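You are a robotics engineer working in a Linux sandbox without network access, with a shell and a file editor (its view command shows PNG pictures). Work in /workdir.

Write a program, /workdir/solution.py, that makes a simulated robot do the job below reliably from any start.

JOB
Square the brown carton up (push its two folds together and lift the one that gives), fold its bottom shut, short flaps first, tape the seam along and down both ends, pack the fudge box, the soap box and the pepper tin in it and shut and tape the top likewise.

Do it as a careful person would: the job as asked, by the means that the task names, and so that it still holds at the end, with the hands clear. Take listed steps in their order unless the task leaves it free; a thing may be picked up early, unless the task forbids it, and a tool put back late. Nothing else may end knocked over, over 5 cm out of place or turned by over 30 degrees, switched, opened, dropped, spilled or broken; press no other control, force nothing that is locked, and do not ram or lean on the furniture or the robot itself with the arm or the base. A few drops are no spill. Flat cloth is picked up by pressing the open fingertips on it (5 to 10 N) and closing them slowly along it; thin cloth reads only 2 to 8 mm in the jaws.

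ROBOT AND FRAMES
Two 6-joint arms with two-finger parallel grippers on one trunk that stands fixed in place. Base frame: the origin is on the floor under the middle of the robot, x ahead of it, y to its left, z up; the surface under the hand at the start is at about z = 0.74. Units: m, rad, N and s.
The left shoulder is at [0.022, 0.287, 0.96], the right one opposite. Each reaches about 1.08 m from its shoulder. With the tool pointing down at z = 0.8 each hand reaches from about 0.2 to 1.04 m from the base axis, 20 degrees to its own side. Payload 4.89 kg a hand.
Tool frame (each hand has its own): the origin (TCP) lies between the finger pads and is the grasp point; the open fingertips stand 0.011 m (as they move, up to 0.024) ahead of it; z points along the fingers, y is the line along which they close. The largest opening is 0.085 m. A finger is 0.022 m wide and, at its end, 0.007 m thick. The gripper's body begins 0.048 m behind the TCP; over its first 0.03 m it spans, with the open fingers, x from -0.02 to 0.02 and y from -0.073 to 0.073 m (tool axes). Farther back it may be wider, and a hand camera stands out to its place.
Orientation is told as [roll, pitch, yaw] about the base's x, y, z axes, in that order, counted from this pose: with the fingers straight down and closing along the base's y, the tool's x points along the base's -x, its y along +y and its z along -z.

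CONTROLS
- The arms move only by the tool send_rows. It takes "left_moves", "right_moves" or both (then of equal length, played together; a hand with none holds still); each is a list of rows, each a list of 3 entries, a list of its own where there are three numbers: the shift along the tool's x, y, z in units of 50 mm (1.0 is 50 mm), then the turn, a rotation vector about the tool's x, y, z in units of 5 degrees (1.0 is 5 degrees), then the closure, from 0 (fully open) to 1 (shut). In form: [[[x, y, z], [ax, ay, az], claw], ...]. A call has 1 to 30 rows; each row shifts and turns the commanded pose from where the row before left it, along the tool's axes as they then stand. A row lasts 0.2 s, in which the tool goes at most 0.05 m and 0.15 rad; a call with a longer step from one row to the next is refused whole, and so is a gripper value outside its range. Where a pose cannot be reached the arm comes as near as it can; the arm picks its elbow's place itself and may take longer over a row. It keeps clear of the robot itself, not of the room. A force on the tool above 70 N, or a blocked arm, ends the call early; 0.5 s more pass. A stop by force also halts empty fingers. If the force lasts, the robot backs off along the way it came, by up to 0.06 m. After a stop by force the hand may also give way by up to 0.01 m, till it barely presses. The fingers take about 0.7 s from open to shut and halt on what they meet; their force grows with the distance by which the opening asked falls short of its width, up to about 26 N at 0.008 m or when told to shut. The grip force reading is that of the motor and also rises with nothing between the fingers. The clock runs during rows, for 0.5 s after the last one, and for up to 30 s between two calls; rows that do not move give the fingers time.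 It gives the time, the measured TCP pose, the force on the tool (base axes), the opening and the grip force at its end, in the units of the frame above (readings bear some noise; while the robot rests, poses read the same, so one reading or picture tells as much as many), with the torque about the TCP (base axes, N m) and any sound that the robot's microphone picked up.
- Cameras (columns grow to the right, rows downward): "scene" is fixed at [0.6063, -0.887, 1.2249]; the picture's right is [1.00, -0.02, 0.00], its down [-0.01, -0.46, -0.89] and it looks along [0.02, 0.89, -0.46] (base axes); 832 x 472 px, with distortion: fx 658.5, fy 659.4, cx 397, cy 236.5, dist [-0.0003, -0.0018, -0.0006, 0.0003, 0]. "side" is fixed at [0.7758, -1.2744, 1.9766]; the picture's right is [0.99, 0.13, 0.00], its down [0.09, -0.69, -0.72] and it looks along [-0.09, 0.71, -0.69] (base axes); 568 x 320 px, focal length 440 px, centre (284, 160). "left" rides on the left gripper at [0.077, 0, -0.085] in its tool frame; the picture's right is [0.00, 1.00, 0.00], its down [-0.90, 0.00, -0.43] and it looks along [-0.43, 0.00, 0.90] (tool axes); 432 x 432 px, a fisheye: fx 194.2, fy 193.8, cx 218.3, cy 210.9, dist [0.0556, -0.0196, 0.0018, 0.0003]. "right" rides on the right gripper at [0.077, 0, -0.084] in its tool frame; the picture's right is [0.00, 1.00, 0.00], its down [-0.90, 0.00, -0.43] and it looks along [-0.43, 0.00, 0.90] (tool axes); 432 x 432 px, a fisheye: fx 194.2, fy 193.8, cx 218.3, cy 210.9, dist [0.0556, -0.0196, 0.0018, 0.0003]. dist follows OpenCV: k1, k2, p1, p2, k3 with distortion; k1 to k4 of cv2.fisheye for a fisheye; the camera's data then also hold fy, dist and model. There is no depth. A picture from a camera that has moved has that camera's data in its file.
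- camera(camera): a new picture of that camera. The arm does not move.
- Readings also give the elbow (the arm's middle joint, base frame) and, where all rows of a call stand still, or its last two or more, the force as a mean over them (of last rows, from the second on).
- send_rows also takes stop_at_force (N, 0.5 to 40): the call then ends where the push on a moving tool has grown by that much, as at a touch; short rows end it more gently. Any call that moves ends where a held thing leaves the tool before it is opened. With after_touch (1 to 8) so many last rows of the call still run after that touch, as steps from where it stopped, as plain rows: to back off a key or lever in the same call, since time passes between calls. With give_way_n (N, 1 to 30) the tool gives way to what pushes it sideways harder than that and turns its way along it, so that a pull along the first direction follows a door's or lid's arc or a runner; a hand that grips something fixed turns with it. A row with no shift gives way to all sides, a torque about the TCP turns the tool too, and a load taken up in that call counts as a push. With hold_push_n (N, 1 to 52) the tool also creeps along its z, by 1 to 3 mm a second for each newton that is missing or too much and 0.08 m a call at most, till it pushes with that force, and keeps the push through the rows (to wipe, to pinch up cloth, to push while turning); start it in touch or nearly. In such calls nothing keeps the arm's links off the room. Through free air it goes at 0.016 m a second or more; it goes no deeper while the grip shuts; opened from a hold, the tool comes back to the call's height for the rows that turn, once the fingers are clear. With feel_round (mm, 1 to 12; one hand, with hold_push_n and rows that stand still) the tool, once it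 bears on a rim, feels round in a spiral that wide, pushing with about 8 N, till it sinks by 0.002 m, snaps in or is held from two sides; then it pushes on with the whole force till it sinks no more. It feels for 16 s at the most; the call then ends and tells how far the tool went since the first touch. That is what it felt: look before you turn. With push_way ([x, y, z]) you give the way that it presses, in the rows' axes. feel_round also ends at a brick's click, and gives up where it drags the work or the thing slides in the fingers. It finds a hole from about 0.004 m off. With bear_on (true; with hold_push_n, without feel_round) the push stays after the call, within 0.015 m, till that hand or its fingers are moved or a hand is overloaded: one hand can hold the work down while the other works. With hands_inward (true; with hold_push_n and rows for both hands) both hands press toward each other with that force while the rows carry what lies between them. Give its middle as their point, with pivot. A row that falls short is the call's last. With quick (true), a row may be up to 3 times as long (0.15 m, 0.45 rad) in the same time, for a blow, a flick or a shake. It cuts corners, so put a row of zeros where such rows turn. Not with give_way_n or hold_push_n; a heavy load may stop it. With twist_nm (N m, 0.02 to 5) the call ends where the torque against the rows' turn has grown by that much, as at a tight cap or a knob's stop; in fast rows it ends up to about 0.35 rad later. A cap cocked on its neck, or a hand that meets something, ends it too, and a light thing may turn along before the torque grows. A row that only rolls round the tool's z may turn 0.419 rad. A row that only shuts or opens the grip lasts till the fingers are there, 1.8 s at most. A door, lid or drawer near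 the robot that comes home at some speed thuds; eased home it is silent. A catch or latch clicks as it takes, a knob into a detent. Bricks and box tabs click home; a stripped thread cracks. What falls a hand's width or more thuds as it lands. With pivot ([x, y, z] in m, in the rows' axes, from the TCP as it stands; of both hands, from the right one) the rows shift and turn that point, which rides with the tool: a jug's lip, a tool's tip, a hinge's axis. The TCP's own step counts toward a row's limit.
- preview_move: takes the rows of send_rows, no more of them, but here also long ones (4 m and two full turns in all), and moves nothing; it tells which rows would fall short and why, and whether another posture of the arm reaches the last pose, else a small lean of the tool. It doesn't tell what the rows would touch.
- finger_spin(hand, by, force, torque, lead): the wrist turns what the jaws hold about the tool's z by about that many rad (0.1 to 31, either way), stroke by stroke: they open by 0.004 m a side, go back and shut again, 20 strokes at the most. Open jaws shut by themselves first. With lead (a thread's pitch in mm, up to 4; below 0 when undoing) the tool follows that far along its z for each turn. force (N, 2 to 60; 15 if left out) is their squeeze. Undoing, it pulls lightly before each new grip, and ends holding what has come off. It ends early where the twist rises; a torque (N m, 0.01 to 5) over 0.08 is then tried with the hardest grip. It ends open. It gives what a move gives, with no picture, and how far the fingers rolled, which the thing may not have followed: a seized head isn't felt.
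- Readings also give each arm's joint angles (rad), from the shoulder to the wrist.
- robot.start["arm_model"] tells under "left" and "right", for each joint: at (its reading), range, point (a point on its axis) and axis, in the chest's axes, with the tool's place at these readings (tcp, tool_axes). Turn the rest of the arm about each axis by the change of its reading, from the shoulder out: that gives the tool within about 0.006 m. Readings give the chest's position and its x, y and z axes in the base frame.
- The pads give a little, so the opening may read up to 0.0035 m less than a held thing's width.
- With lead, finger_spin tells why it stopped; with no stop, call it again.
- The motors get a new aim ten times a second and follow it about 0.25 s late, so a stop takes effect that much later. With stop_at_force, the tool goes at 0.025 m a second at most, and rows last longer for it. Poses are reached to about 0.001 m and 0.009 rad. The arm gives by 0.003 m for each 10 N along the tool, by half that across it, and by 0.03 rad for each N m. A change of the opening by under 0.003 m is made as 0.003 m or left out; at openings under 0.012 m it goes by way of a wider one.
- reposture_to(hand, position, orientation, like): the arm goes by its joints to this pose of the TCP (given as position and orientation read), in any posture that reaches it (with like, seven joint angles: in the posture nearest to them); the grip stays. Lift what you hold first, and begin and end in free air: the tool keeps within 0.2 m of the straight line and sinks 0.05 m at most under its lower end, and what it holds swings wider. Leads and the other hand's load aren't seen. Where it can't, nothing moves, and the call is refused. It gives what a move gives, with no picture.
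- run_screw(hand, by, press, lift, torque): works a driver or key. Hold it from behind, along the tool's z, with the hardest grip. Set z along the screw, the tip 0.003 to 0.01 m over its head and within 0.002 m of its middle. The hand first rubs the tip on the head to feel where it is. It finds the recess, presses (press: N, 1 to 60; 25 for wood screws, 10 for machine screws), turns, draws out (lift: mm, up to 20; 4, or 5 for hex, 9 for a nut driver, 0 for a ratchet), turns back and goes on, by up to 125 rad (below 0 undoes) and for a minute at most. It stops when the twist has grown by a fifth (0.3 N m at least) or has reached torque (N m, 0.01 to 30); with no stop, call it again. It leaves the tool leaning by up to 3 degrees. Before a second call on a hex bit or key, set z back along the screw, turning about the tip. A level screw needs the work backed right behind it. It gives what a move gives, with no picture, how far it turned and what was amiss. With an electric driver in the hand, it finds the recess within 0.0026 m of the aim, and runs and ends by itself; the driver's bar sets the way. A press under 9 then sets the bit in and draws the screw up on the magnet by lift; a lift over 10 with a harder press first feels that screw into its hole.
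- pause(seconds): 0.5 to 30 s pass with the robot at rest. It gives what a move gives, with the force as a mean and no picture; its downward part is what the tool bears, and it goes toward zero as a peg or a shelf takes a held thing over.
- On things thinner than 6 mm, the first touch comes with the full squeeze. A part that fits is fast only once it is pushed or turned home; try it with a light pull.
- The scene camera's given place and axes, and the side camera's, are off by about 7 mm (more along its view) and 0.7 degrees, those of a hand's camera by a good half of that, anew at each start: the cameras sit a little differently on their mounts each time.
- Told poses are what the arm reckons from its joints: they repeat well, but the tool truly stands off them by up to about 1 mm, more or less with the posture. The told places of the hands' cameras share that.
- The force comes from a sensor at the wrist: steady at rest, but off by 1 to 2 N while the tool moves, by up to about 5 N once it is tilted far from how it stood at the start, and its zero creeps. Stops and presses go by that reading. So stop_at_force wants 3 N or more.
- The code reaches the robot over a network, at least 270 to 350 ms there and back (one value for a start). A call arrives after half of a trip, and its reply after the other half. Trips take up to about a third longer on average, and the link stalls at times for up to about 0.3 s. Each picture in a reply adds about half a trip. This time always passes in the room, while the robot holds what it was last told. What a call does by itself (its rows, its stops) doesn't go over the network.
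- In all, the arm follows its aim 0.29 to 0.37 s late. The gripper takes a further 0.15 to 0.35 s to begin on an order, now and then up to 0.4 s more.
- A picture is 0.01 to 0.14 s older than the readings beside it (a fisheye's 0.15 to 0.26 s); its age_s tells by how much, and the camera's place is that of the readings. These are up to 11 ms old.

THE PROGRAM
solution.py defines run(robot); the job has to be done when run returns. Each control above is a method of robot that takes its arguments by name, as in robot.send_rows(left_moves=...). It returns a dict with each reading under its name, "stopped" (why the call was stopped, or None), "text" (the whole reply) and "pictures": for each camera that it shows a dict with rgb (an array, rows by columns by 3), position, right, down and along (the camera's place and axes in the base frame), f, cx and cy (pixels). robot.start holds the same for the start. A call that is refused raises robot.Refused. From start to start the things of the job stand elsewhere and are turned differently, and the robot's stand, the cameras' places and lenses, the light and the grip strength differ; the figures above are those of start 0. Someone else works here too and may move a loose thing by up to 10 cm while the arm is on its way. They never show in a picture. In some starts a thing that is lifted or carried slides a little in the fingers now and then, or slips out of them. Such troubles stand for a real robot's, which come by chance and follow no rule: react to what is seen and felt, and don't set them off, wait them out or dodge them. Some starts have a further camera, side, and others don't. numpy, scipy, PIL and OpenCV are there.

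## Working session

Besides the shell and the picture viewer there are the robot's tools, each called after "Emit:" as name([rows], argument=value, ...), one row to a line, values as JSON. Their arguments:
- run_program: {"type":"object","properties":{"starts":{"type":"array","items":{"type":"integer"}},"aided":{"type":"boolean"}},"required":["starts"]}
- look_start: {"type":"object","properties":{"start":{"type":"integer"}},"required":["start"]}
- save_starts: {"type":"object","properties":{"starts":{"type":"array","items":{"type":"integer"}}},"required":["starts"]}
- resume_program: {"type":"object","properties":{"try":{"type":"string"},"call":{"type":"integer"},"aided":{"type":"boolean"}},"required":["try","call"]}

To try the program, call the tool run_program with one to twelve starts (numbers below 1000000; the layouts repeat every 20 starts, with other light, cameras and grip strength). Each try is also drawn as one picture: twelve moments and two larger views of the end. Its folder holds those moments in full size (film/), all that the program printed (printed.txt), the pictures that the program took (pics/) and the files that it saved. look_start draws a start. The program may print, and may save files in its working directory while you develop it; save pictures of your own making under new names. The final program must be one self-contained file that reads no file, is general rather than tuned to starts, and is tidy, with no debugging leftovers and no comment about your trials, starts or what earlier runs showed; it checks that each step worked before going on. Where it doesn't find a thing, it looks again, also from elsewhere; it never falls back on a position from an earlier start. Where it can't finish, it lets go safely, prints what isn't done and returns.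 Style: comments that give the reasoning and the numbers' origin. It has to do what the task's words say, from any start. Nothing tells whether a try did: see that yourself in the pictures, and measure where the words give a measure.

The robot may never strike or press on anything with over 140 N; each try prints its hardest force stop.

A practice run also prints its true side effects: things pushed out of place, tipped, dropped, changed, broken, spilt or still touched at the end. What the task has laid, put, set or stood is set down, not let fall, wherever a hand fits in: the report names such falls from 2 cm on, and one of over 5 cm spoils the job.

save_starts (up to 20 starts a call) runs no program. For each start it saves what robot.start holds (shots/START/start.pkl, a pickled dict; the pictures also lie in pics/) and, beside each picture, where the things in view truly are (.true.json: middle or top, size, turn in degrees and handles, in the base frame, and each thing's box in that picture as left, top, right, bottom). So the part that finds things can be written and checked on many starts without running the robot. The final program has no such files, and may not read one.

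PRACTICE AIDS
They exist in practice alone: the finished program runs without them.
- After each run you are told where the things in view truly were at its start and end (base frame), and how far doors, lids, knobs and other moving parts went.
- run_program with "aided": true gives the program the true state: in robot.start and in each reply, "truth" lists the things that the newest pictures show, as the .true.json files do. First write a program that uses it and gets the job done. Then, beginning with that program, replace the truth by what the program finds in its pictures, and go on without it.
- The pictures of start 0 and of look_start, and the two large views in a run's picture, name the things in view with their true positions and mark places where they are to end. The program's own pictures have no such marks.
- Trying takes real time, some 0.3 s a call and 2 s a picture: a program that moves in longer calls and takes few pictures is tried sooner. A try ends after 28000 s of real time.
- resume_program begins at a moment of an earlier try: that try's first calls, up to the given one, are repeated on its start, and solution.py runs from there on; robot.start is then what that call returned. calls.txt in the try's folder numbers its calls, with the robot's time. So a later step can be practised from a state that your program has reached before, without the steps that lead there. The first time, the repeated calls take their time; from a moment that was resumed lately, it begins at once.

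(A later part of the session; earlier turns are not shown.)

```bash
cd /workdir && cat src/e_poses.py
```

```text
# --------------------------------------------------------- the hands' poses
# Pure geometry, shared by the planning and the moves. Angles here are in degrees.

HALF_OPEN, HALF_OPEN_TIP = 0.45, 0.0212     # a closure, and how far the tips then stand ahead of the TCP
FINGER = 0.011                              # half a finger's width
HALF_FLAT, SHORT_WALL = 0.205, 0.17


def tip_pose(tip, up, camera_side, closure=HALF_OPEN):
    """The pose that has the fingertips at a point and the hand along up from there."""
    ahead = np.interp(closure, [0, HALF_OPEN, 1], [0.011, HALF_OPEN_TIP, 0.024])
    return tip + ahead * up, tool(-up, camera_side), closure


def vantage(hand, target, distance, tilt, bearing=0.0, roll=0.0):
    """The camera looks at a target from its own shoulder's side, past the fingers."""
    home = SHOULDER[hand] - target
    side = axes((0, 0, np.arctan2(home[1], home[0]) + rad(bearing)))[0]
    up = lean(side, tilt)
    rotation = turn(rad(roll) * up) @ tool(-up, side)
    return target + distance * up - rotation @ CAMERA, rotation, 0.0


def allowing(pose, slip):
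    """The pose that puts a thing, slid along the tool's z and x and turned about its y, where pose would."""
    rotation = pose[1] @ turn(-slip[2] * EY)
    return pose[0] - rotation @ [slip[1], 0, slip[0]], rotation


def on_flat(flat, height):
    """Both hands over the flat carton's walls, to slide it."""
    x = axes(flat)[0]
    return {hand: tip_pose(spot(flat, s * 0.12, 0, height), lean(s * x, 5), s * x) for hand, s in SIDE.items()}


def at_folds(flat, out, height=0.003):
    """Both hands beside the flat carton's two folds, the cameras turned away from it."""
    x = axes(flat)[0]
    return {hand: tip_pose(spot(flat, s * (HALF_FLAT + FINGER + out), 0, height), Z, s * x)
            for hand, s in SIDE.items()}


def leaning_back(touching, x):
    """The left hand leans 14 degrees about its tips' inner edge, to make room for the rising wall."""
    edge = touching[0] + FINGER * x - HALF_OPEN_TIP * Z
    q = turn(rad(14) * np.cross(x, Z))
    return edge + q @ (touching[0] - edge) + 0.003 * Z, q @ touching[1]


def raising(touching, x, angle):
    """The right hand carries its fold round the arc of the short wall.

    The creases give at 20 to 30 N, which takes 26 mm of the arms' and the card's spring;
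    higher up little is needed. The hand leans over the fold, so that it cannot slip under.
    """
    fold = np.r_[(touching[0] - FINGER * x)[:2], TABLE + 0.0125]
    hinge = fold - SHORT_WALL * x - 0.009 * Z
    squeeze = np.interp(angle, [3, 6, 15, 30, 45, 70, 85, 100, 120], [26, 24, 12, 4, 2, 3, 5, 5, 2]) / 1000
    over = np.interp(angle, [20, 80, 135], [0, 45, 55])
    point = (hinge + (SHORT_WALL - squeeze) * lean(x, 90 - angle)
             + np.interp(angle, [3, 45], [0, 0.0035]) * lean(x, 90 - over))
    q = turn(rad(over) * np.cross(x, Z))
    return point + q @ (touching[0] - fold), q @ touching[1]


CLAMP = 0.005       # how far the hands aim inside the walls; that makes about 19 N


def clamping(hand, place, level, pitch, out):
    """A hand on the middle of its short wall, leaning 22 degrees clear of the flaps."""
    x, y = axes(place)
    x = SIDE[hand] * x
    up = np.cos(rad(22)) * lean(y, pitch) + np.sin(rad(22)) * x
    edge = spot(place, 0, 0, level) + (HALF_LENGTH + out) * x
    return tip_pose(edge + FINGER * tool(-up, x)[:, 0], up, x, 0.2)


def carrying(hand, pitch, start, end, high, turned):
    """A hand's way from beside the carton at start to beside it at end, each a place and a level.

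    The yaw changes last: with its hand pitched far, the right wrist's last joint is near its end.
    It changes in small steps, since on a chord the hands would crush the carton.
    """
    places = np.linspace(start[0], np.r_[end[0][:2], start[0][2]], 10)
    return ([clamping(hand, *start, pitch, out) for out in (0.03, -CLAMP)]
            + [clamping(hand, place, high, pitch + turned * k / 9, -CLAMP) for k, place in enumerate(places)]
            + [clamping(hand, place, high, pitch + turned, -CLAMP) for place in np.linspace(places[-1], end[0], 7)[1:]]
            + [clamping(hand, end[0], end[1] + above, pitch + turned, out) for above, out in ((0.012, -CLAMP), (0, 0.03))])


def over_walls(place, top):
    x = axes(place)[0]
    return {hand: tip_pose(spot(place, s * (HALF_LENGTH + 0.04), 0, top + 0.03), Z, s * x, 0.2) for hand, s in SIDE.items()}


def on_flap(middle, out, hinge, angle, radius, leant):
    """Fingertips on a flap's outer face, radius from its hinge."""
    normal, up = lean(out, 90 - angle), lean(out, leant)
    across = FINGER * abs(tool(-up, out)[:, 0] @ normal)
    tip = middle + hinge[0] * out + hinge[1] * Z + radius * lean(-out, angle) + (0.002 + across) * normal
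    return tip_pose(tip, up, out)


def on_short_flaps(place, level, angle):
    """Near the middle the hands lean apart, or they would meet."""
    leant = np.interp(angle, [0, 60, 140, 152], [0, 11, 11, 8])
    return {hand: on_flap(spot(place, 0, 0, level), s * axes(place)[0], SHORT_HINGE, angle, 0.062, leant)
            for hand, s in SIDE.items()}


def on_long_flaps(place, level, angle):
    """The left hand has the far flap and the right hand the near one."""
    leant = np.interp(angle, [0, 60, 90], [0, 14, 16])
    return {hand: on_flap(spot(place, 0, 0, level), -s * axes(place)[1], LONG_HINGE, angle, 0.058, leant)
            for hand, s in SIDE.items()}


def astride(place, level, above):
    """The left hand, open, with a finger on each long flap and room for the gun on its right."""
    x = axes(place)[0]
    return tip_pose(spot(place, -0.02, 0, level + HALF_HEIGHT + above), lean(-x, 10), -x, 0.08)


def beside_tape(place, level, above, x=0.05, y=0.05):
    """The left hand on the far flap, behind the gun."""
    far = axes(place)[1]
    return tip_pose(spot(place, x, y, level + HALF_HEIGHT + above), lean(far, 12), far, 0.3)


def out_of_the_way(place, level):
    """The left hand while the gun goes by."""
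    return beside_tape(place, level, 0.05, -0.02, 0.12)


# In the gun's own axes, from the middle of its width: the grip and the roller's axle.
# Gripped at 45 degrees, it can be picked up lying and used nose down.
GUN_GRIP = np.array([-0.052, -0.017, 0.002]), tool(EX - Z, EX + Z), 1.0
# Where that grip is out of reach, another one slides the gun. A hand that leans 27 degrees across
# the handle reaches 0.1 m farther; its jaws stay 0.033 m apart, or they would tip the gun.
GUN_GRIPS = [GUN_GRIP] + [(GUN_GRIP[0] + [-0.01, 0.01 * across, 0.016 * abs(across)],
                           tool(-lean(-EX, leant) - across * EY, camera * EX), 0.63 if across else 1.0)
                          for across in (0, -0.5, 0.5) for leant, camera in ((20, 1), (0, 1), (0, -1), (-20, -1))]
GUN_BALLS = np.array([[u, -0.017, 0, 0.017] for u in np.arange(-0.14, -0.02, 0.02)]
                     + [[0.038, 0.01, 0, 0.058], [0.105, -0.028, 0, 0.025], [0.135, -0.045, 0, 0.022]])
GUN_LOW = 0.012     # how high it is carried
# The nose's angle from straight down, towards +x. The blade follows the roller and touches
# a wall at 42 degrees or less; it clears the carton's edge from 56 on.
NOSE_START, NOSE_END, NOSE_CUT = -10, 58, 30


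def on_gun(gun, above=0.0, grip=GUN_GRIP):
    frame = np.array([*axes(gun), Z]).T
    return spot(gun, 0, 0, GUN_MID + above) + frame @ grip[0], frame @ grip[1]


def level_way(gun, goal, above, grip=GUN_GRIP):
    return [on_gun(gun + part * wrap(goal - gun), above, grip) for part in np.linspace(0, 1, 6)]


def of_gun(pose, points):
    """Where points of the gun are while the hand holds it at a pose."""
    return pose[0] + (points - GUN_GRIP[0]) @ (pose[1] @ GUN_GRIP[1].T).T


def gun_balls(pose):
    return np.c_[of_gun(pose, GUN_BALLS[:, :3]), GUN_BALLS[:, 3]]


def standing_up(gun):
    """Half a turn about the hand's own axis takes the gun from its side to nose down.

    It is heavy and the next table is near, so it stays low, where a fall does no harm.
    Only the nose is kept higher, since the tape's end would stick to the table.
    """
    position, rotation = on_gun(gun)
    for angle in range(15, 181, 15):
        pose = position, rotation @ turn(-rad(angle) * Z)
        lowest = of_gun(pose, GUN_HULL)[:, 2].min() - TABLE
        yield shifted(pose, (np.interp(angle, [90, 150], [GUN_LOW, 0.045]) - lowest) * Z)


def rolling(place, level, x, z, nose):
    """The right hand, when the roller's axle is at (x, z) from the carton's middle, over the seam."""
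    along, across = axes(place)
    forward = -lean(-along, nose)
    frame = np.c_[forward, np.cross(-across, forward), -across]
    return spot(place, x, 0, level + z) + frame @ (GUN_GRIP[0] - ROLLER), frame @ GUN_GRIP[1]


def give(nose):
    """How far the roller gives way (m per N, in x and z): the arm's own 0.2 mm, and 0.034 rad per N m."""
    u, v, _ = ROLLER - GUN_GRIP[0]
    c, s = np.cos(rad(nose)), np.sin(rad(nose))
    lever = np.array([u * c - v * s, u * s + v * c])
    return 0.0002 * np.eye(2) + 0.034 * np.outer(lever, lever)


# The way of the roller's axle, as (x, z, nose) from the carton's middle. The tape starts and
# ends 65 mm below the top. The roller would catch on the ends of the flaps, so it goes round
# the two edges through the air, AIR off the card, and the tape bends round them behind it.
WALL_X, TOP_Z, LEG_Z, AIR = HALF_LENGTH + 0.012, HALF_HEIGHT + 0.012, -0.0125, 0.007
UP_THE_END = [(WALL_X, z, NOSE_START) for z in (LEG_Z, 0.005, 0.025, 0.042)]
ONTO_THE_TOP = [(x, TOP_Z, NOSE_START) for x in (0.116, 0.1, 0.08, 0.06)]
ALONG_THE_TOP = [(x, TOP_Z, nose) for x, nose in ((0.04, -10), (0.015, -10), (-0.01, -3), (-0.035, 8), (-0.06, 21),
                                                  (-0.085, 35), (-0.103, 47), (-0.116, 54))]
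DOWN_THE_END = [(-WALL_X, z, NOSE_END) for z in (0.042, 0.025, 0.005, LEG_Z)]
ROUND_THE_EDGE = np.array([(WALL_X + AIR, 0.044), (WALL_X + AIR, TOP_Z - 0.003), (WALL_X - 0.003, TOP_Z + AIR),
                           (0.116, TOP_Z + AIR)])


# The short flaps must be bent far down to stay shut, and only a strip 0.07 m wide across
# the carton's middle is out of their way. So the fudge goes on the floor there, and the soap
# and the tin on the fudge. For each: its y in the carton, the height of its foot, the side
# (+y or -y) that the camera is on and how far from its middle it is gripped. The hand is
# 0.154 m wide over its camera and has to pass between long flaps 0.166 m apart: leant by
# 15 degrees it is narrower, and it has 9 mm to either side with its TCP 0.043 m off the middle.
FLOOR, PACKING_LEAN = 0.004, 15
PACKING = {'fudge box': (0.0, FLOOR, 1, -0.043), 'soap box': (-0.036, 0.04, 1, -0.007), 'pepper tin': (0.043, 0.04, -1, 0.0)}
CARRY_HEIGHT = 0.22     # of their feet, 30 mm over the open flaps


def on_goods(name, place, foot, aside=0.0):
    """The left hand on one of the goods, its camera on the side of the place's +x."""
    x = axes(place)[0]
    return spot(place, PACKING[name][3], aside, foot + GOODS[name][1][2] - 0.006), tool(-lean(x, PACKING_LEAN), x)


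def packed(name, place):
    y, _, side, _ = PACKING[name]
    return moved(place, 0, y, side * np.pi / 2)


# ------------------------------------------------------------------ planning

def best(candidates, margins, enough=0.015):
    """The first candidate whose least margin is enough, else the one where it is greatest."""
    choice, top = None, -np.inf
    for candidate in candidates:
        least = np.inf
        for margin in margins(candidate):
            least = min(least, margin)
            if least <= top:
                break
        if least > top:
            choice, top = candidate, least
        if top >= enough:
            break
    return choice, top


def nearest_first(places, place):
    # A radian moves the carton's ends by about 0.2 m.
    return places[np.argsort(norm(wrap(places - place) * [1, 1, 0.2]))]


class Room:
    """What the arms must keep clear of, and the choice of places to work at."""

    def __init__(self, table, depth=0.33):
        self.table, self.depth = table, depth
        self.gun = self.board = self.carton = None
        self.goods = {}

    def for_handling(self, name, carton, state):
        """The room without a thing that is to be handled, and with the carton's walls in it."""
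        room = copy.copy(self)
        room.goods = {other: place for other, place in self.goods.items() if other != name}
        room.gun = None if name == 'tape gun' else self.gun
        room.carton = carton, [(np.minimum(a, b), np.maximum(a, b) + state.top * Z)
                               for a, b in ring(rectangle(2 * HALF_LENGTH, 2 * HALF_WIDTH, 0))]
        return room

    def gap_to_fixed(self, body):
        d = self.depth
        blocks = [([0, 0, -0.05], [0.93, 0.7, 0]),                  # the table
                  ([0.93, -0.16, -0.05], [2, 0.7, 0.04]),           # the next one, with its things
                  ([0.19, d, 0], [0.8, 0.7, 0.1]),                  # the leaflet, which leans back
                  ([0.19, d + 0.035, 0], [0.8, 0.7, 0.19]), ([0.19, d + 0.07, 0], [0.8, 0.7, 0.27]),
                  ([0, 0.44, 0], [0.3, 0.7, 0.13]),                 # the bag
                  ([0, 0.41, 0.62], [2, 0.7, 0.72]), ([-0.5, 0.69, 0], [2, 0.8, 1])]    # a shelf and the wall
        stand = [([-0.11, -0.56, -0.1], [0.17, 0.56, 0.06]), ([-0.12, -0.05, 0], [-0.02, 0.05, 0.7]),
                 ([-0.12, -0.125, 0.66], [0.02, 0.125, 0.8])]         # the robot's beam, mast and head
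        return min(gap_to_blocks(body, self.table, blocks), gap_to_blocks(body, np.zeros(3), stand))

    def gap_to_loose(self, body, gun=True):
        gaps = [1.0]
        for name, place in self.goods.items():
            half = np.array(GOODS[name][1]) / [2, 2, 1] + BOARD * Z
            gaps.append(gap_to_blocks(body, place, [(-half, half)]))
        if self.board is not None:
            gaps.append(gap_to_blocks(body, self.board, [([*-BOARD_HALF, 0], [*BOARD_HALF, BOARD])]))
        if self.carton is not None:
            gaps.append(gap_to_blocks(body, *self.carton))
        if gun and self.gun is not None:
            gaps.append(gap(body, gun_balls(on_gun(self.gun))))
        return min(gaps)

    def margin(self, poses, with_gun=False, apart_by=0.045):
        """By how much some poses, held at one time, are in reach and clear; below 0 if not."""
        margins, bodies = [], {}
        for hand, pose in poses.items():
            q = joints(hand, pose)
            if q is None:
                return -1.0
            bodies[hand] = balls(hand, q)
            if hand == 'right' and with_gun:
                bodies[hand] = np.vstack([bodies[hand], gun_balls(pose)[:-2]])
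            # A wrist that comes within 0.16 m of its own shoulder's column is stopped.
            margins.append(gap(bodies[hand][14:], np.array([[*SHOULDER[hand] - h * Z, 0.11] for h in (0, 0.08)])))
            # A tenth of a radian to a stretched arm or a joint's end counts as a centimetre.
            margins += [0.1 * min(q[2] - 0.25, (q - JOINT_MIN).min(), (JOINT_MAX - q).min()),
                        self.gap_to_fixed(bodies[hand]) - 0.01,
                        self.gap_to_loose(np.vstack([bodies[hand], fingers(pose)]), not with_gun) + 0.003]
        if len(bodies) == 2:
            margins.append(gap(*bodies.values()) - apart_by)
        return min(margins)

    def way_margins(self, hand, way):
        yield 1.0 if unbroken(hand, way) else -1.0
        for pose in way:
            yield self.margin({hand: pose})

    def standing_margins(self, place, half_width=HALF_WIDTH, half_length=HALF_LENGTH):
        rim = to_base(place, grid(span(half_length, half_length / 8), span(half_width, half_width / 6), [0.02]))
        yield to_own(self.table, spot(place))[1] - HALF_WIDTH - 0.02
        yield self.depth - to_own(self.table, rim)[:, 1].max()
        yield self.gap_to_loose(np.c_[rim, np.full(len(rim), 0.012)]) + 0.005

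    def squaring_margins(self, flat):
        x, touching = axes(flat)[0], at_folds(flat, 0)
        yield from self.standing_margins(flat, 0.135, HALF_FLAT)
        yield self.margin(at_folds(flat, 0.012))
        yield self.margin(at_folds(flat, 0.012, 0.12))
        yield self.margin({'left': leaning_back(touching['left'], x), 'right': raising(touching['right'], x, 88)})
        yield self.margin({'right': raising(touching['right'], x, 135)})
        tube = moved(flat, -SHORT_WALL / 2)
        yield to_own(self.table, spot(tube))[1] - HALF_WIDTH - 0.02
        yield self.margin(over_walls(tube, 2 * HALF_WIDTH))

    def work_margins(self, place, lower):
        """The margins of all that is done to the carton's upper end at a place, one at a time."""
        state = State(OPEN, lower, False)
        level = state.level
        yield to_own(self.table, to_base(place, rectangle(2 * HALF_LENGTH, 2 * HALF_WIDTH, 0)))[:, 1].min()
        yield from self.standing_margins(place)
        holding = beside_tape(place, level, 0)
        for x, z, nose in ((-0.135, 0.06, NOSE_END), (-0.137, -0.015, NOSE_END), (-0.105, 0.065, NOSE_END - 10),
                           (-0.165, -0.015, NOSE_CUT)):
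            yield self.margin({'left': holding, 'right': rolling(place, level, x, z, nose)}, True)
        yield self.margin({'left': astride(place, level, 0),
                           'right': rolling(place, level, 0.07, 0.065, NOSE_START)}, True, 0.01)
        yield self.margin({'right': rolling(place, level, 0.17, 0, NOSE_START)}, True)
        for name in self.goods if lower == SHUT else ():
            for foot in (PACKING[name][1], CARRY_HEIGHT):
                yield self.margin({'left': on_goods(name, packed(name, place), foot)})
        for poses in (over_walls(place, state.top), on_short_flaps(place, level + 0.08, -25),
                      on_short_flaps(place, level, 110),
                      on_long_flaps(place, level + 0.075, -15), on_long_flaps(place, level, -15),
                      on_long_flaps(place, level, 90)):
            yield self.margin(poses, apart_by=0.02)

    def places_near(self, wish):
        spots = grid(np.arange(0.34, 0.57, 0.02), np.arange(0.11, 0.24, 0.02), rad(np.arange(-60, -9, 5)))
        places = np.c_[to_base(self.table, spots * [1, 1, 0])[:, :2], spots[:, 2]]
        return np.vstack([wish, nearest_first(places, wish)])

    def work_place(self, lower):
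        """Best, the carton stands about mid-table with its length 25 degrees off the robot's ahead."""
        wish = np.r_[spot(self.table, 0.44, 0.15)[:2], rad(-25)]
        place, margin = best(self.places_near(wish), lambda place: self.work_margins(place, lower), 0.012)
        require(margin > -0.01, 'there is no room to work on the carton')
        return place

    def carrying_plan(self, start, end, high, turned):
        """For both hands the way with the most upright pitch that has room, and the least margin."""
        pitches = sorted(range(-85, 35 - turned // 2, 5), key=lambda pitch: abs(pitch + turned / 2))
        keys = (11, -1, 0, 17, 2, 3, 4, 5, 6, 7, 9, 14) if turned else (-1, 0, 2, 17)
        ways, least = {}, 1.0
        for hand in HANDS[::-1]:
            first, last = (over_walls(place, level + 0.136)[hand] for place, level in (start, end))

            def margins(way):
                yield 1.0 if unbroken(hand, [first, way[0], way[11], way[-1], last]) else -1.0
                for k in keys:
                    yield self.margin({h: w[k] for h, w in {**ways, hand: way}.items()})

            ways[hand], margin = best((carrying(hand, pitch, start, end, high, turned) for pitch in pitches),
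                                      margins, min(least, 0.015))
            least = min(least, margin)
            if least < -0.01:
                break
        return ways, least

    def landing(self, start, wish, level, high, turned):
        """Where to set the carton down: as near to a wish as both arms' reach allows."""
        def margins(place):
            yield from self.standing_margins(place, 0.136 if level == HALF_WIDTH else HALF_WIDTH)
            yield self.margin(over_walls(place, level + 0.136))
            yield self.carrying_plan(start, (place, level), high, turned)[1]

        return best(self.places_near(wish)[:100], margins, 0.006)

    def turning_place(self, level, then, high):
        """Where the carton can be turned without moving it."""
        def margins(place):
            yield from self.standing_margins(place, 0.136)
            yield self.carrying_plan((place, level), (place, then), high, 90)[1]

        return best(self.places_near(np.r_[spot(self.table, 0.46, 0.17)[:2], rad(-50)]), margins, 0.012)[0]

    def watching(self, target, hands=HANDS, aside=50):
        """Cameras on a target from two sides, as far back as the room allows."""
        bearing = {'left': 0, 'right': aside}
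        options = ({hand: vantage(hand, target, distance, tilt, bearing[hand] * part) for hand in hands}
                   for part in (1, 0.8, 0.5) for tilt in (42, 32) for distance in (0.42, 0.38, 0.33))
        return best(options, lambda poses: [self.margin(poses)])[0]

    def surveying(self):
        """Each camera over its half of the table, at three turns and tilts of the wrist."""
        for tilt, bearing, roll in ((22, -40, -25), (22, 40, 25), (10, 0, 0)):
            options = ({hand: vantage(hand, spot(self.table, x, y), 0.35, tilt, bearing, roll)
                        for hand, x in zip(HANDS, (0.24, 0.66))} for y in (0.18, 0.14, 0.1, 0.06))
            yield best(options, lambda poses: [self.margin(poses)])[0]

    def way_to_pick(self, name, place, foot):
        """The turn of the hand, and how far aside of the middle it comes down, so that it has room."""
        def margins(way):
            for height in (foot, foot + 0.06, CARRY_HEIGHT):
                yield self.margin({'left': on_goods(name, way[0], height, way[1]) + (0,)})

        turns = span(np.pi, np.pi / 6) if name == 'pepper tin' else [0, np.pi]
        outward = unit(spot(place) - SHOULDER['left'])
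        places = sorted((moved(place, yaw=yaw) for yaw in turns), key=lambda p: axes(p)[0] @ outward)
        return best(((p, aside) for aside in (0, -0.009, 0.009) for p in places), margins, 0.008)[0]

    def way_to_move_gun(self, gun, goal):
        """A grip for the lying gun, and how near to a goal it brings it."""
        def margins(way):
            grip, end = way
            poses = [on_gun(gun, 0.1, grip), *level_way(gun, end, 0, grip), on_gun(end, 0.1, grip)]
            return self.way_margins('right', poses)

        ways = ((grip, gun + part * wrap(goal - gun)) for part in (1, 0.5, 0.2) for grip in GUN_GRIPS)
        return best(ways, margins, 0.003)[0]

    def place_to_raise_gun(self, gun):
        """The nearest place where its nose swings clear of the carton."""
        def margins(place):
            way = [on_gun(place, GUN_LOW), *standing_up(place)][::2]
            yield min(gap_to_blocks(gun_balls(pose), *self.carton) for pose in way)
            yield from self.way_margins('right', way)

        spots = grid(np.arange(0.72, 0.85, 0.02), [0.14, 0.18], rad(np.arange(55, 100, 10)))
        places = np.c_[to_base(self.table, spots * [1, 1, 0])[:, :2], self.table[2] + spots[:, 2]]
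        return best(np.vstack([gun, nearest_first(places, gun)]), margins, 0.012)[0]
```

```bash
cd /workdir && sed -n 1,360p src/f_job.py
```

```text
# ------------------------------------------------------------------- the job

class Job:
    def __init__(self, robot):
        self.robot, self.arms = robot, Arms(robot)
        self.mounts = dict.fromkeys(HANDS, np.zeros(6))
        self.wood = self.room = self.flat = self.carton = self.gun_home = self.roller = None
        self.gun_way = []                           # the poses through which the gun was picked up
        self.state = State(OPEN, OPEN, True)
        self.feet = dict.fromkeys(GOODS, BOARD)     # the height that each of the goods stands at
        self.slips = {}                             # for a hand that holds something: how that has slid
        self.load, self.clamped = None, False       # the goods in the left hand; the carton between both

    # ---- trying again

    def attempt(self, step, *args, hands=HANDS, tries=4):
        """Does a step. When it has not worked, the hands are freed and it begins anew, with a new look."""
        for number in range(1, tries + 1):
            try:
                return step(*args)
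            except Trouble as trouble:
                print(f'{step.__name__.replace("_", " ")}, try {number}: {trouble}')
                self.free_hands(hands)
                if number == tries:
                    raise

    def free_hands(self, hands):
        """Sets down whatever is held, and leaves the hands high over the table."""
        arms = self.arms

        def back_out():
            arms.go(step=0.008, **{hand: shifted(arms.aim[hand], -0.03 * arms.aim[hand][1][:, 2]) for hand in hands})

        def rise():
            arms.go(step=0.02, **{hand: shifted(arms.aim[hand], max(0, TABLE + 0.32 - arms.aim[hand][0][2]) * Z)
                                  for hand in hands})

        def park():
            arms.travel(**{hand: list(self.room.surveying())[-1][hand] for hand in hands})

        for part in (self.release_carton, self.put_gun_back, back_out, rise, self.put_goods_back, park):
            for _ in range(2 if self.room else 0):
                with contextlib.suppress(Trouble):
                    part()
                    break

    # ---- looking

    def look(self, hands=HANDS):
        self.arms.rest()        # a picture is up to 0.26 s older than the pose told with it
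        return [View(self.robot.camera(camera=hand)['pictures'][hand], self.mounts[hand], self.wood) for hand in hands]

    def spots(self, x, y, step=0.006):
        """Places all over a part of the table."""
        own = grid(np.arange(*x, step), np.arange(*y, step), [0])
        return np.c_[to_base(self.room.table, own)[:, :2], np.full(len(own), self.room.table[2])]

    def survey(self):
        """Finds the table, learns how the cameras sit and finds the things."""
        first = self.look()
        table, score, _ = find_table(first)
        if score < 0.4:
            # The table lies ahead and to the right.
            self.arms.travel(left=vantage('left', np.array([0.5, 0.0, TABLE]), 0.45, 15),
                             right=vantage('right', np.array([0.6, -0.4, TABLE]), 0.45, 15))
            raise Trouble('the table is not found')
        series = [first]
        for poses in Room(table).surveying():
            self.arms.travel(**poses)
            series.append(self.look())
        for hand, views in zip(HANDS, zip(*series)):
            self.mounts[hand] = calibrate(views)[0]
        views = series[0] + series[-1]
        table = fit(TABLE_RIM, views, table)[0]
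        self.wood = wood_tint(views, table)
        for view in sum(series, []):
            view.wood = self.wood
        room = self.room = Room(table, free_depth(views, table))

        def in_any_look(name, find, least):
            place, score, _ = max(map(find, series), key=lambda found: found[1])
            require(score > least, f'the {name} is not found')
            return place

        places = np.vstack([self.spots((0.3, 0.7), (0.03, 0.32), 0.008) + [0, 0, yaw] for yaw in span(0.8, 0.05)])
        self.flat = in_any_look('flat carton', lambda views: find_flat(views, places), SURE_FLAT)
        spots = self.spots((0.55, 0.95), (0, 0.45))
        room.gun = in_any_look('tape gun', lambda views: find_gun(views, spots), SURE)
        spots = self.spots((0, 0.4), (0, 0.42)) * [1, 1, 0] + BOARD * Z
        for name in GOODS:
            if name == 'fudge box':
                # Its colour is that of much else, so it is sought on the board, which the soap gives away.
                room.board = find_board(series[-1][:1], room.goods['soap box'])[0]
                spots = spots[within(room.board, BOARD_HALF, spots)]
            room.goods[name] = in_any_look(name, lambda views: find_goods(name, views[:1], spots), SURE_FLAT)
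            spots = spots[norm(spots[:, :2] - room.goods[name][:2]) > 0.07]

    def home_in(self, name, place, find, hover, reach=0.12):
        """Hovers over a thing until a look from there shows it where it was thought to be.

        Where that look is unsure, the hands step back and look farther round.
        """
        def stays(found):
            return norm((found - place) * [1, 1, 0.15]) < 0.015

        wider, at_rest = 0.12, False        # a thing may have been moved by 0.1 m
        for _ in range(5):
            poses = hover(place)
            self.arms.travel(**poses)
            found, sure = find(self.look(list(poses)), place, reach)
            if stays(found) and (sure or at_rest):
                return found if sure else place
            if not sure:
                self.arms.travel(**self.room.watching(spot(place, 0, 0, 0.1), list(poses)))
                found, sure = find(self.look(list(poses)), place, wider)
                wider, at_rest = 0.3, sure and stays(found)
            place = found if sure else place
        raise Trouble(f'the {name} is not found')

    def find_flat(self, views, near, reach):
        place, score, _ = max(fit(FLAT, views, near), find_flat(views, around(near, reach, 3 * min(reach, 0.12))),
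                              key=lambda found: found[1])
        return place, score > SURE_FLAT and norm(place[:2] - near[:2]) < 1.5 * reach

    def find_gun(self, views, near, reach):
        place, score, _ = find_gun(views, around(moved(near, 0.038, 0.01), reach, 0, 0.005))
        return np.r_[place[:2], near[2] + wrap(place[2] - near[2])], score > SURE

    def find_carton(self, views, near, reach):
        place, score, _ = find_carton(self.state, views, near, reach)
        return place, score > SURE and norm(place[:2] - near[:2]) < 1.5 * reach

    def approach_carton(self, hover):
        # From close by too little of the carton is seen to search for it; there it is only confirmed.
        self.carton = self.home_in('carton', self.carton, self.find_carton, hover, 0.016)

    def watching(self, place, aside=50):
        return self.room.watching(spot(place, 0, 0, self.state.top - 0.08), aside=aside)

    def watch_carton(self, aside=50):
        """Both hands step back and look at the carton."""
        self.arms.travel(**self.watching(self.carton, aside))
        return self.look()

    def expect(self, state, complaint):
        """The carton has to look more like a new state than like the one that it was in."""
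        old, self.state = self.state, state
        views = self.watch_carton()
        found = {s: find_carton(s, views, self.carton, 0.12) for s in {old, state}}
        if max(score for _, score, _ in found.values()) < SURE and {old.upper, old.lower} <= {OPEN, SHUT}:
            # It may have tumbled onto any side.
            found = {s: find_carton(s, views, self.carton, 0.3) for s in itertools.accumulate(
                range(3), lambda s, _: s.turned(), initial=old)}
        seen = max(found, key=lambda s: found[s][1])
        require(found[seen][1] > SURE, 'the carton is not found')
        self.state, self.carton = seen, found[seen][0]
        require(seen == state, complaint)

    def check_slip(self, hand, shape, grip, view=None):
        """Measures how what a hand holds has slid between its pads."""
        view = (view or self.look([hand])[0]).in_hand(self.arms.pose(hand))
        places = around(self.slips[hand], 0.045, 0.27, 0.0025, 0.045)
        far = norm((places - self.slips[hand]) * [1, 1, 0.07])
        slip, score, _ = search(shape.in_hand(grip), [view], places, -np.minimum(4 * far, 0.07))
        require(score > SURE, 'what the hand holds is not seen in it')
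        self.slips[hand] = slip

    def holding(self, hand, pose):
        return allowing(pose, self.slips[hand])

    # ---- feeling

    def zeros(self):
        self.arms.rest()
        return {hand: self.arms.force(hand) for hand in HANDS}

    def press(self, hands, force, zeros):
        """Goes down in short steps till each hand bears on what is under it with a force."""
        arms = self.arms
        for _ in range(12):
            missing = {hand: force - (arms.force(hand) - zeros[hand])[2] for hand in hands}
            if max(missing.values()) < 1.5:
                return
            # An arm and the card under it give by about 0.5 mm for a newton.
            arms.go(step=0.003, **{hand: shifted(arms.aim[hand], -Z * np.clip(0.0005 * m, -0.001, 0.003))
                                   for hand, m in missing.items()})
        raise Trouble('a hand finds nothing to press on')

    def lift_off(self, hands):
        """Fingers that leave a surface open a little, or they would be told to have lost it."""
        arms = self.arms
        arms.go(step=0.008, **{hand: shifted(arms.aim[hand], 0.03 * Z) + (max(0, arms.closure[hand] - 0.08),)
                               for hand in hands})

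    # ---- squaring up

    def slide_flat(self):
        """Slides the flat carton, if need be, to where there is room for a hand at either fold."""
        arms, room = self.arms, self.room
        for _ in range(4):
            flat = self.flat = self.home_in('flat carton', self.flat, self.find_flat, lambda flat: on_flat(flat, 0.16))
            if min(room.squaring_margins(flat)) > 0:
                return
            goal, margin = best(nearest_first(around(flat, 0.12, 0.5, 0.015, 0.1), flat), room.squaring_margins, 0.008)
            require(margin > -0.005, 'there is no room to square the carton up')
            if norm((goal - flat) * [1, 1, 0.2]) < 0.01:
                return
            zeros = self.zeros()
            arms.go(step=0.025, **on_flat(flat, 0.022))
            self.press(HANDS, 9, zeros)
            lower = {hand: arms.aim[hand][0] - pose[0] for hand, pose in on_flat(flat, 0).items()}
            ways = [on_flat(place, 0) for place in np.linspace(flat, goal, 6)[1:]]
            arms.go(step=0.005, swing=0.03, **{hand: [shifted(way[hand], lower[hand]) for way in ways] for hand in HANDS})
            self.lift_off(HANDS)
            self.flat = goal
        raise Trouble('the flat carton does not slide')

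    def sweep_fold(self, touching, x, start, end):
        angles = np.linspace(start, end, abs(end - start) // 3 + 1)[1:]
        self.arms.play({'right': [raising(touching, x, angle) for angle in angles]})

    def bend_over(self, touching, x, start):
        """The card springs back by about 45 degrees, and by less the longer it is held."""
        self.sweep_fold(touching, x, start, 135)
        self.arms.rest(9)
        self.sweep_fold(touching, x, 135, 96)
        self.arms.shift('right', 0.03 * (x + Z), step=0.005)
        self.arms.shift('right', 0.05 * (x + Z))

    def square_up(self):
        """The hands push the folds together, and the right one lifts its fold, which gives."""
        arms = self.arms
        self.slide_flat()
        flat = self.flat = self.home_in('flat carton', self.flat, self.find_flat, lambda flat: at_folds(flat, 0.012, 0.12), 0.016)
        x = axes(flat)[0]
        arms.go(step=0.025, **at_folds(flat, 0.012, 0.07))
        require(not arms.go(touch=6, step=0.005, **at_folds(flat, 0.012)), 'a hand has come down on something')
        arms.go(step=0.003, **at_folds(flat, 0.004))
        require(arms.go(touch=5, step=0.002, **at_folds(flat, -0.006)), 'the folds are not felt')
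        left, right = arms.aim['left'], arms.aim['right']
        arms.shift('right', -0.026 * x, step=0.003)
        require(arms.force('left') @ x < -10, 'the carton is not between the hands')
        self.sweep_fold(right, x, 3, 45)
        require(abs(arms.force('right') @ x) < 15, 'the fold has not given')
        arms.go(step=0.01, left=leaning_back(left, x))
        self.sweep_fold(right, x, 45, 87)
        arms.shift('left', 0.02 * Z - 0.015 * x, step=0.005)
        arms.shift('left', 0.2 * Z - 0.05 * x)
        arms.travel(**self.room.watching(spot(flat, -0.15, 0, 0.15), ['left']))
        self.bend_over(right, x, 87)
        self.carton = moved(flat, -SHORT_WALL / 2 - 0.005)
        self.true_up()

    def true_up(self):
        """Measures how far the walls are off square, and bends them over again if they have sprung back."""
        for _ in range(4):
            views = self.watch_carton()
            self.carton, skew, score = find_skew(views, self.carton)
            require(score > SURE, 'the carton has not come up')
            if skew > -4:
                return
            flat = moved(self.carton, SHORT_WALL / 2 - 0.003)
            touching, x = at_folds(flat, 0)['right'], axes(flat)[0]
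            start = int(90 + skew - 15)
            self.arms.travel(right=shifted(raising(touching, x, start), 0.05 * (x + Z)) + (HALF_OPEN,))
            self.arms.go(step=0.015, right=raising(touching, x, start))
            self.bend_over(touching, x, start)
        raise Trouble('the carton does not stay square')

    # ---- turning the carton over

    def stand_on(self, lower):
        """Turns the carton till it stands on an end with such flaps, and with its other end open."""
        goal = State(OPEN, lower, False)
        while self.state != goal:
            self.turn_over(self.room.work_place(lower) if self.state.turned() == goal else None)

    def turn_over(self, wish):
        """A quarter turn that brings the carton's near side to the top."""
        before, after = self.state, self.state.turned()
        high = np.hypot(before.level, after.level) + 0.018      # what swings under the middle clears the table
        goal = self.carton if wish is None else wish
        if self.room.landing((self.carton, before.level), goal, after.level, high, 90)[1] < 0.003:
            self.move_carton(self.room.turning_place(before.level, after.level, high))
        try:
            self.carry(self.carton if wish is None else wish, after, high)
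        except Trouble:
            if not self.clamped:
                raise
            self.free_hands(HANDS)      # the look tells on which side it has come to rest
        self.expect(after, 'the carton has not turned over')

    def move_carton(self, wish):
        self.carry(wish, self.state, self.state.level + 0.02)
        self.expect(self.state, 'the carton has fallen over')

    def carry(self, wish, state, high):
        """Both hands clamp the carton by its short walls and set it down near a wished place."""
        arms, room, turned = self.arms, self.room, 90 * (state != self.state)
        self.approach_carton(lambda place: over_walls(place, self.state.top))
        start = self.carton, self.state.level
        place, margin = room.landing(start, wish, state.level, high, turned)
        require(margin > -0.005, 'there is no room to carry the carton')
        ways = room.carrying_plan(start, (place, state.level), high, turned)[0]

        def go(first, last, **options):
            return arms.go(**{hand: way[first:last] for hand, way in ways.items()}, **options)

        def squeeze():
            right, left = (arms.force(hand) - zeros[hand] for hand in ('right', 'left'))
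            return (right - left) @ unit(arms.aim['right'][0] - arms.aim['left'][0]) / 2

        go(0, 1, step=0.025, swing=0.1)
        zeros = self.zeros()
        go(1, 2, step=0.004)
        require(squeeze() > 9, 'the carton is not felt between the hands')
        self.clamped = True
        go(2, 3, step=0.01)
        go(3, -2, step=0.012, swing=0.07)
        require(squeeze() > 6, 'the carton has left the hands')
        go(-2, -1, step=0.01)
        self.release_carton()
        self.carton = place
        arms.go(step=0.025, swing=0.1, **over_walls(place, state.top))

    def release_carton(self):
        """Lowers a clamped carton till the table takes it, and parts the hands."""
        arms = self.arms
        if self.clamped:
            low = min(arms.aim[hand][0][2] for hand in HANDS) - TABLE - 0.045
            arms.go(touch=4, step=0.003, **{hand: shifted(arms.aim[hand], -low * Z) for hand in HANDS})
            self.clamped = False
            left, right = (arms.aim[hand][0] for hand in HANDS)
            self.carton = np.r_[(left + right)[:2] / 2, np.arctan2(*(right - left)[1::-1])]
            arms.go(step=0.005, **{hand: shifted(arms.aim[hand], 0.03 * s * axes(self.carton)[0])
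                                   for hand, s in SIDE.items()})

    def make_room(self):
        """Brings the carton to where the arms have room for the flaps and the tape."""
        for _ in range(3):
            if min(self.room.work_margins(self.carton, self.state.lower)) > 0.003:
                return
            goal = self.room.work_place(self.state.lower)
            if norm((goal - self.carton) * [1, 1, 0.2]) < 0.015:
                return
            self.move_carton(goal)
        raise Trouble('the carton does not come to its place')

    # ---- the flaps

    def sweep_flaps(self, poses, start, end, **options):
        angles = np.linspace(start, end, abs(end - start) // 6 + 2)[1:]
        ways = [poses(self.carton, self.state.level, angle) for angle in angles]
        return self.arms.play({hand: [way[hand] for way in ways] for hand in HANDS}, **options)

    def fold_short_flaps(self):
        """Held at 152 degrees for 8 s, they spring back to about 90."""
        arms, level = self.arms, self.state.level
```

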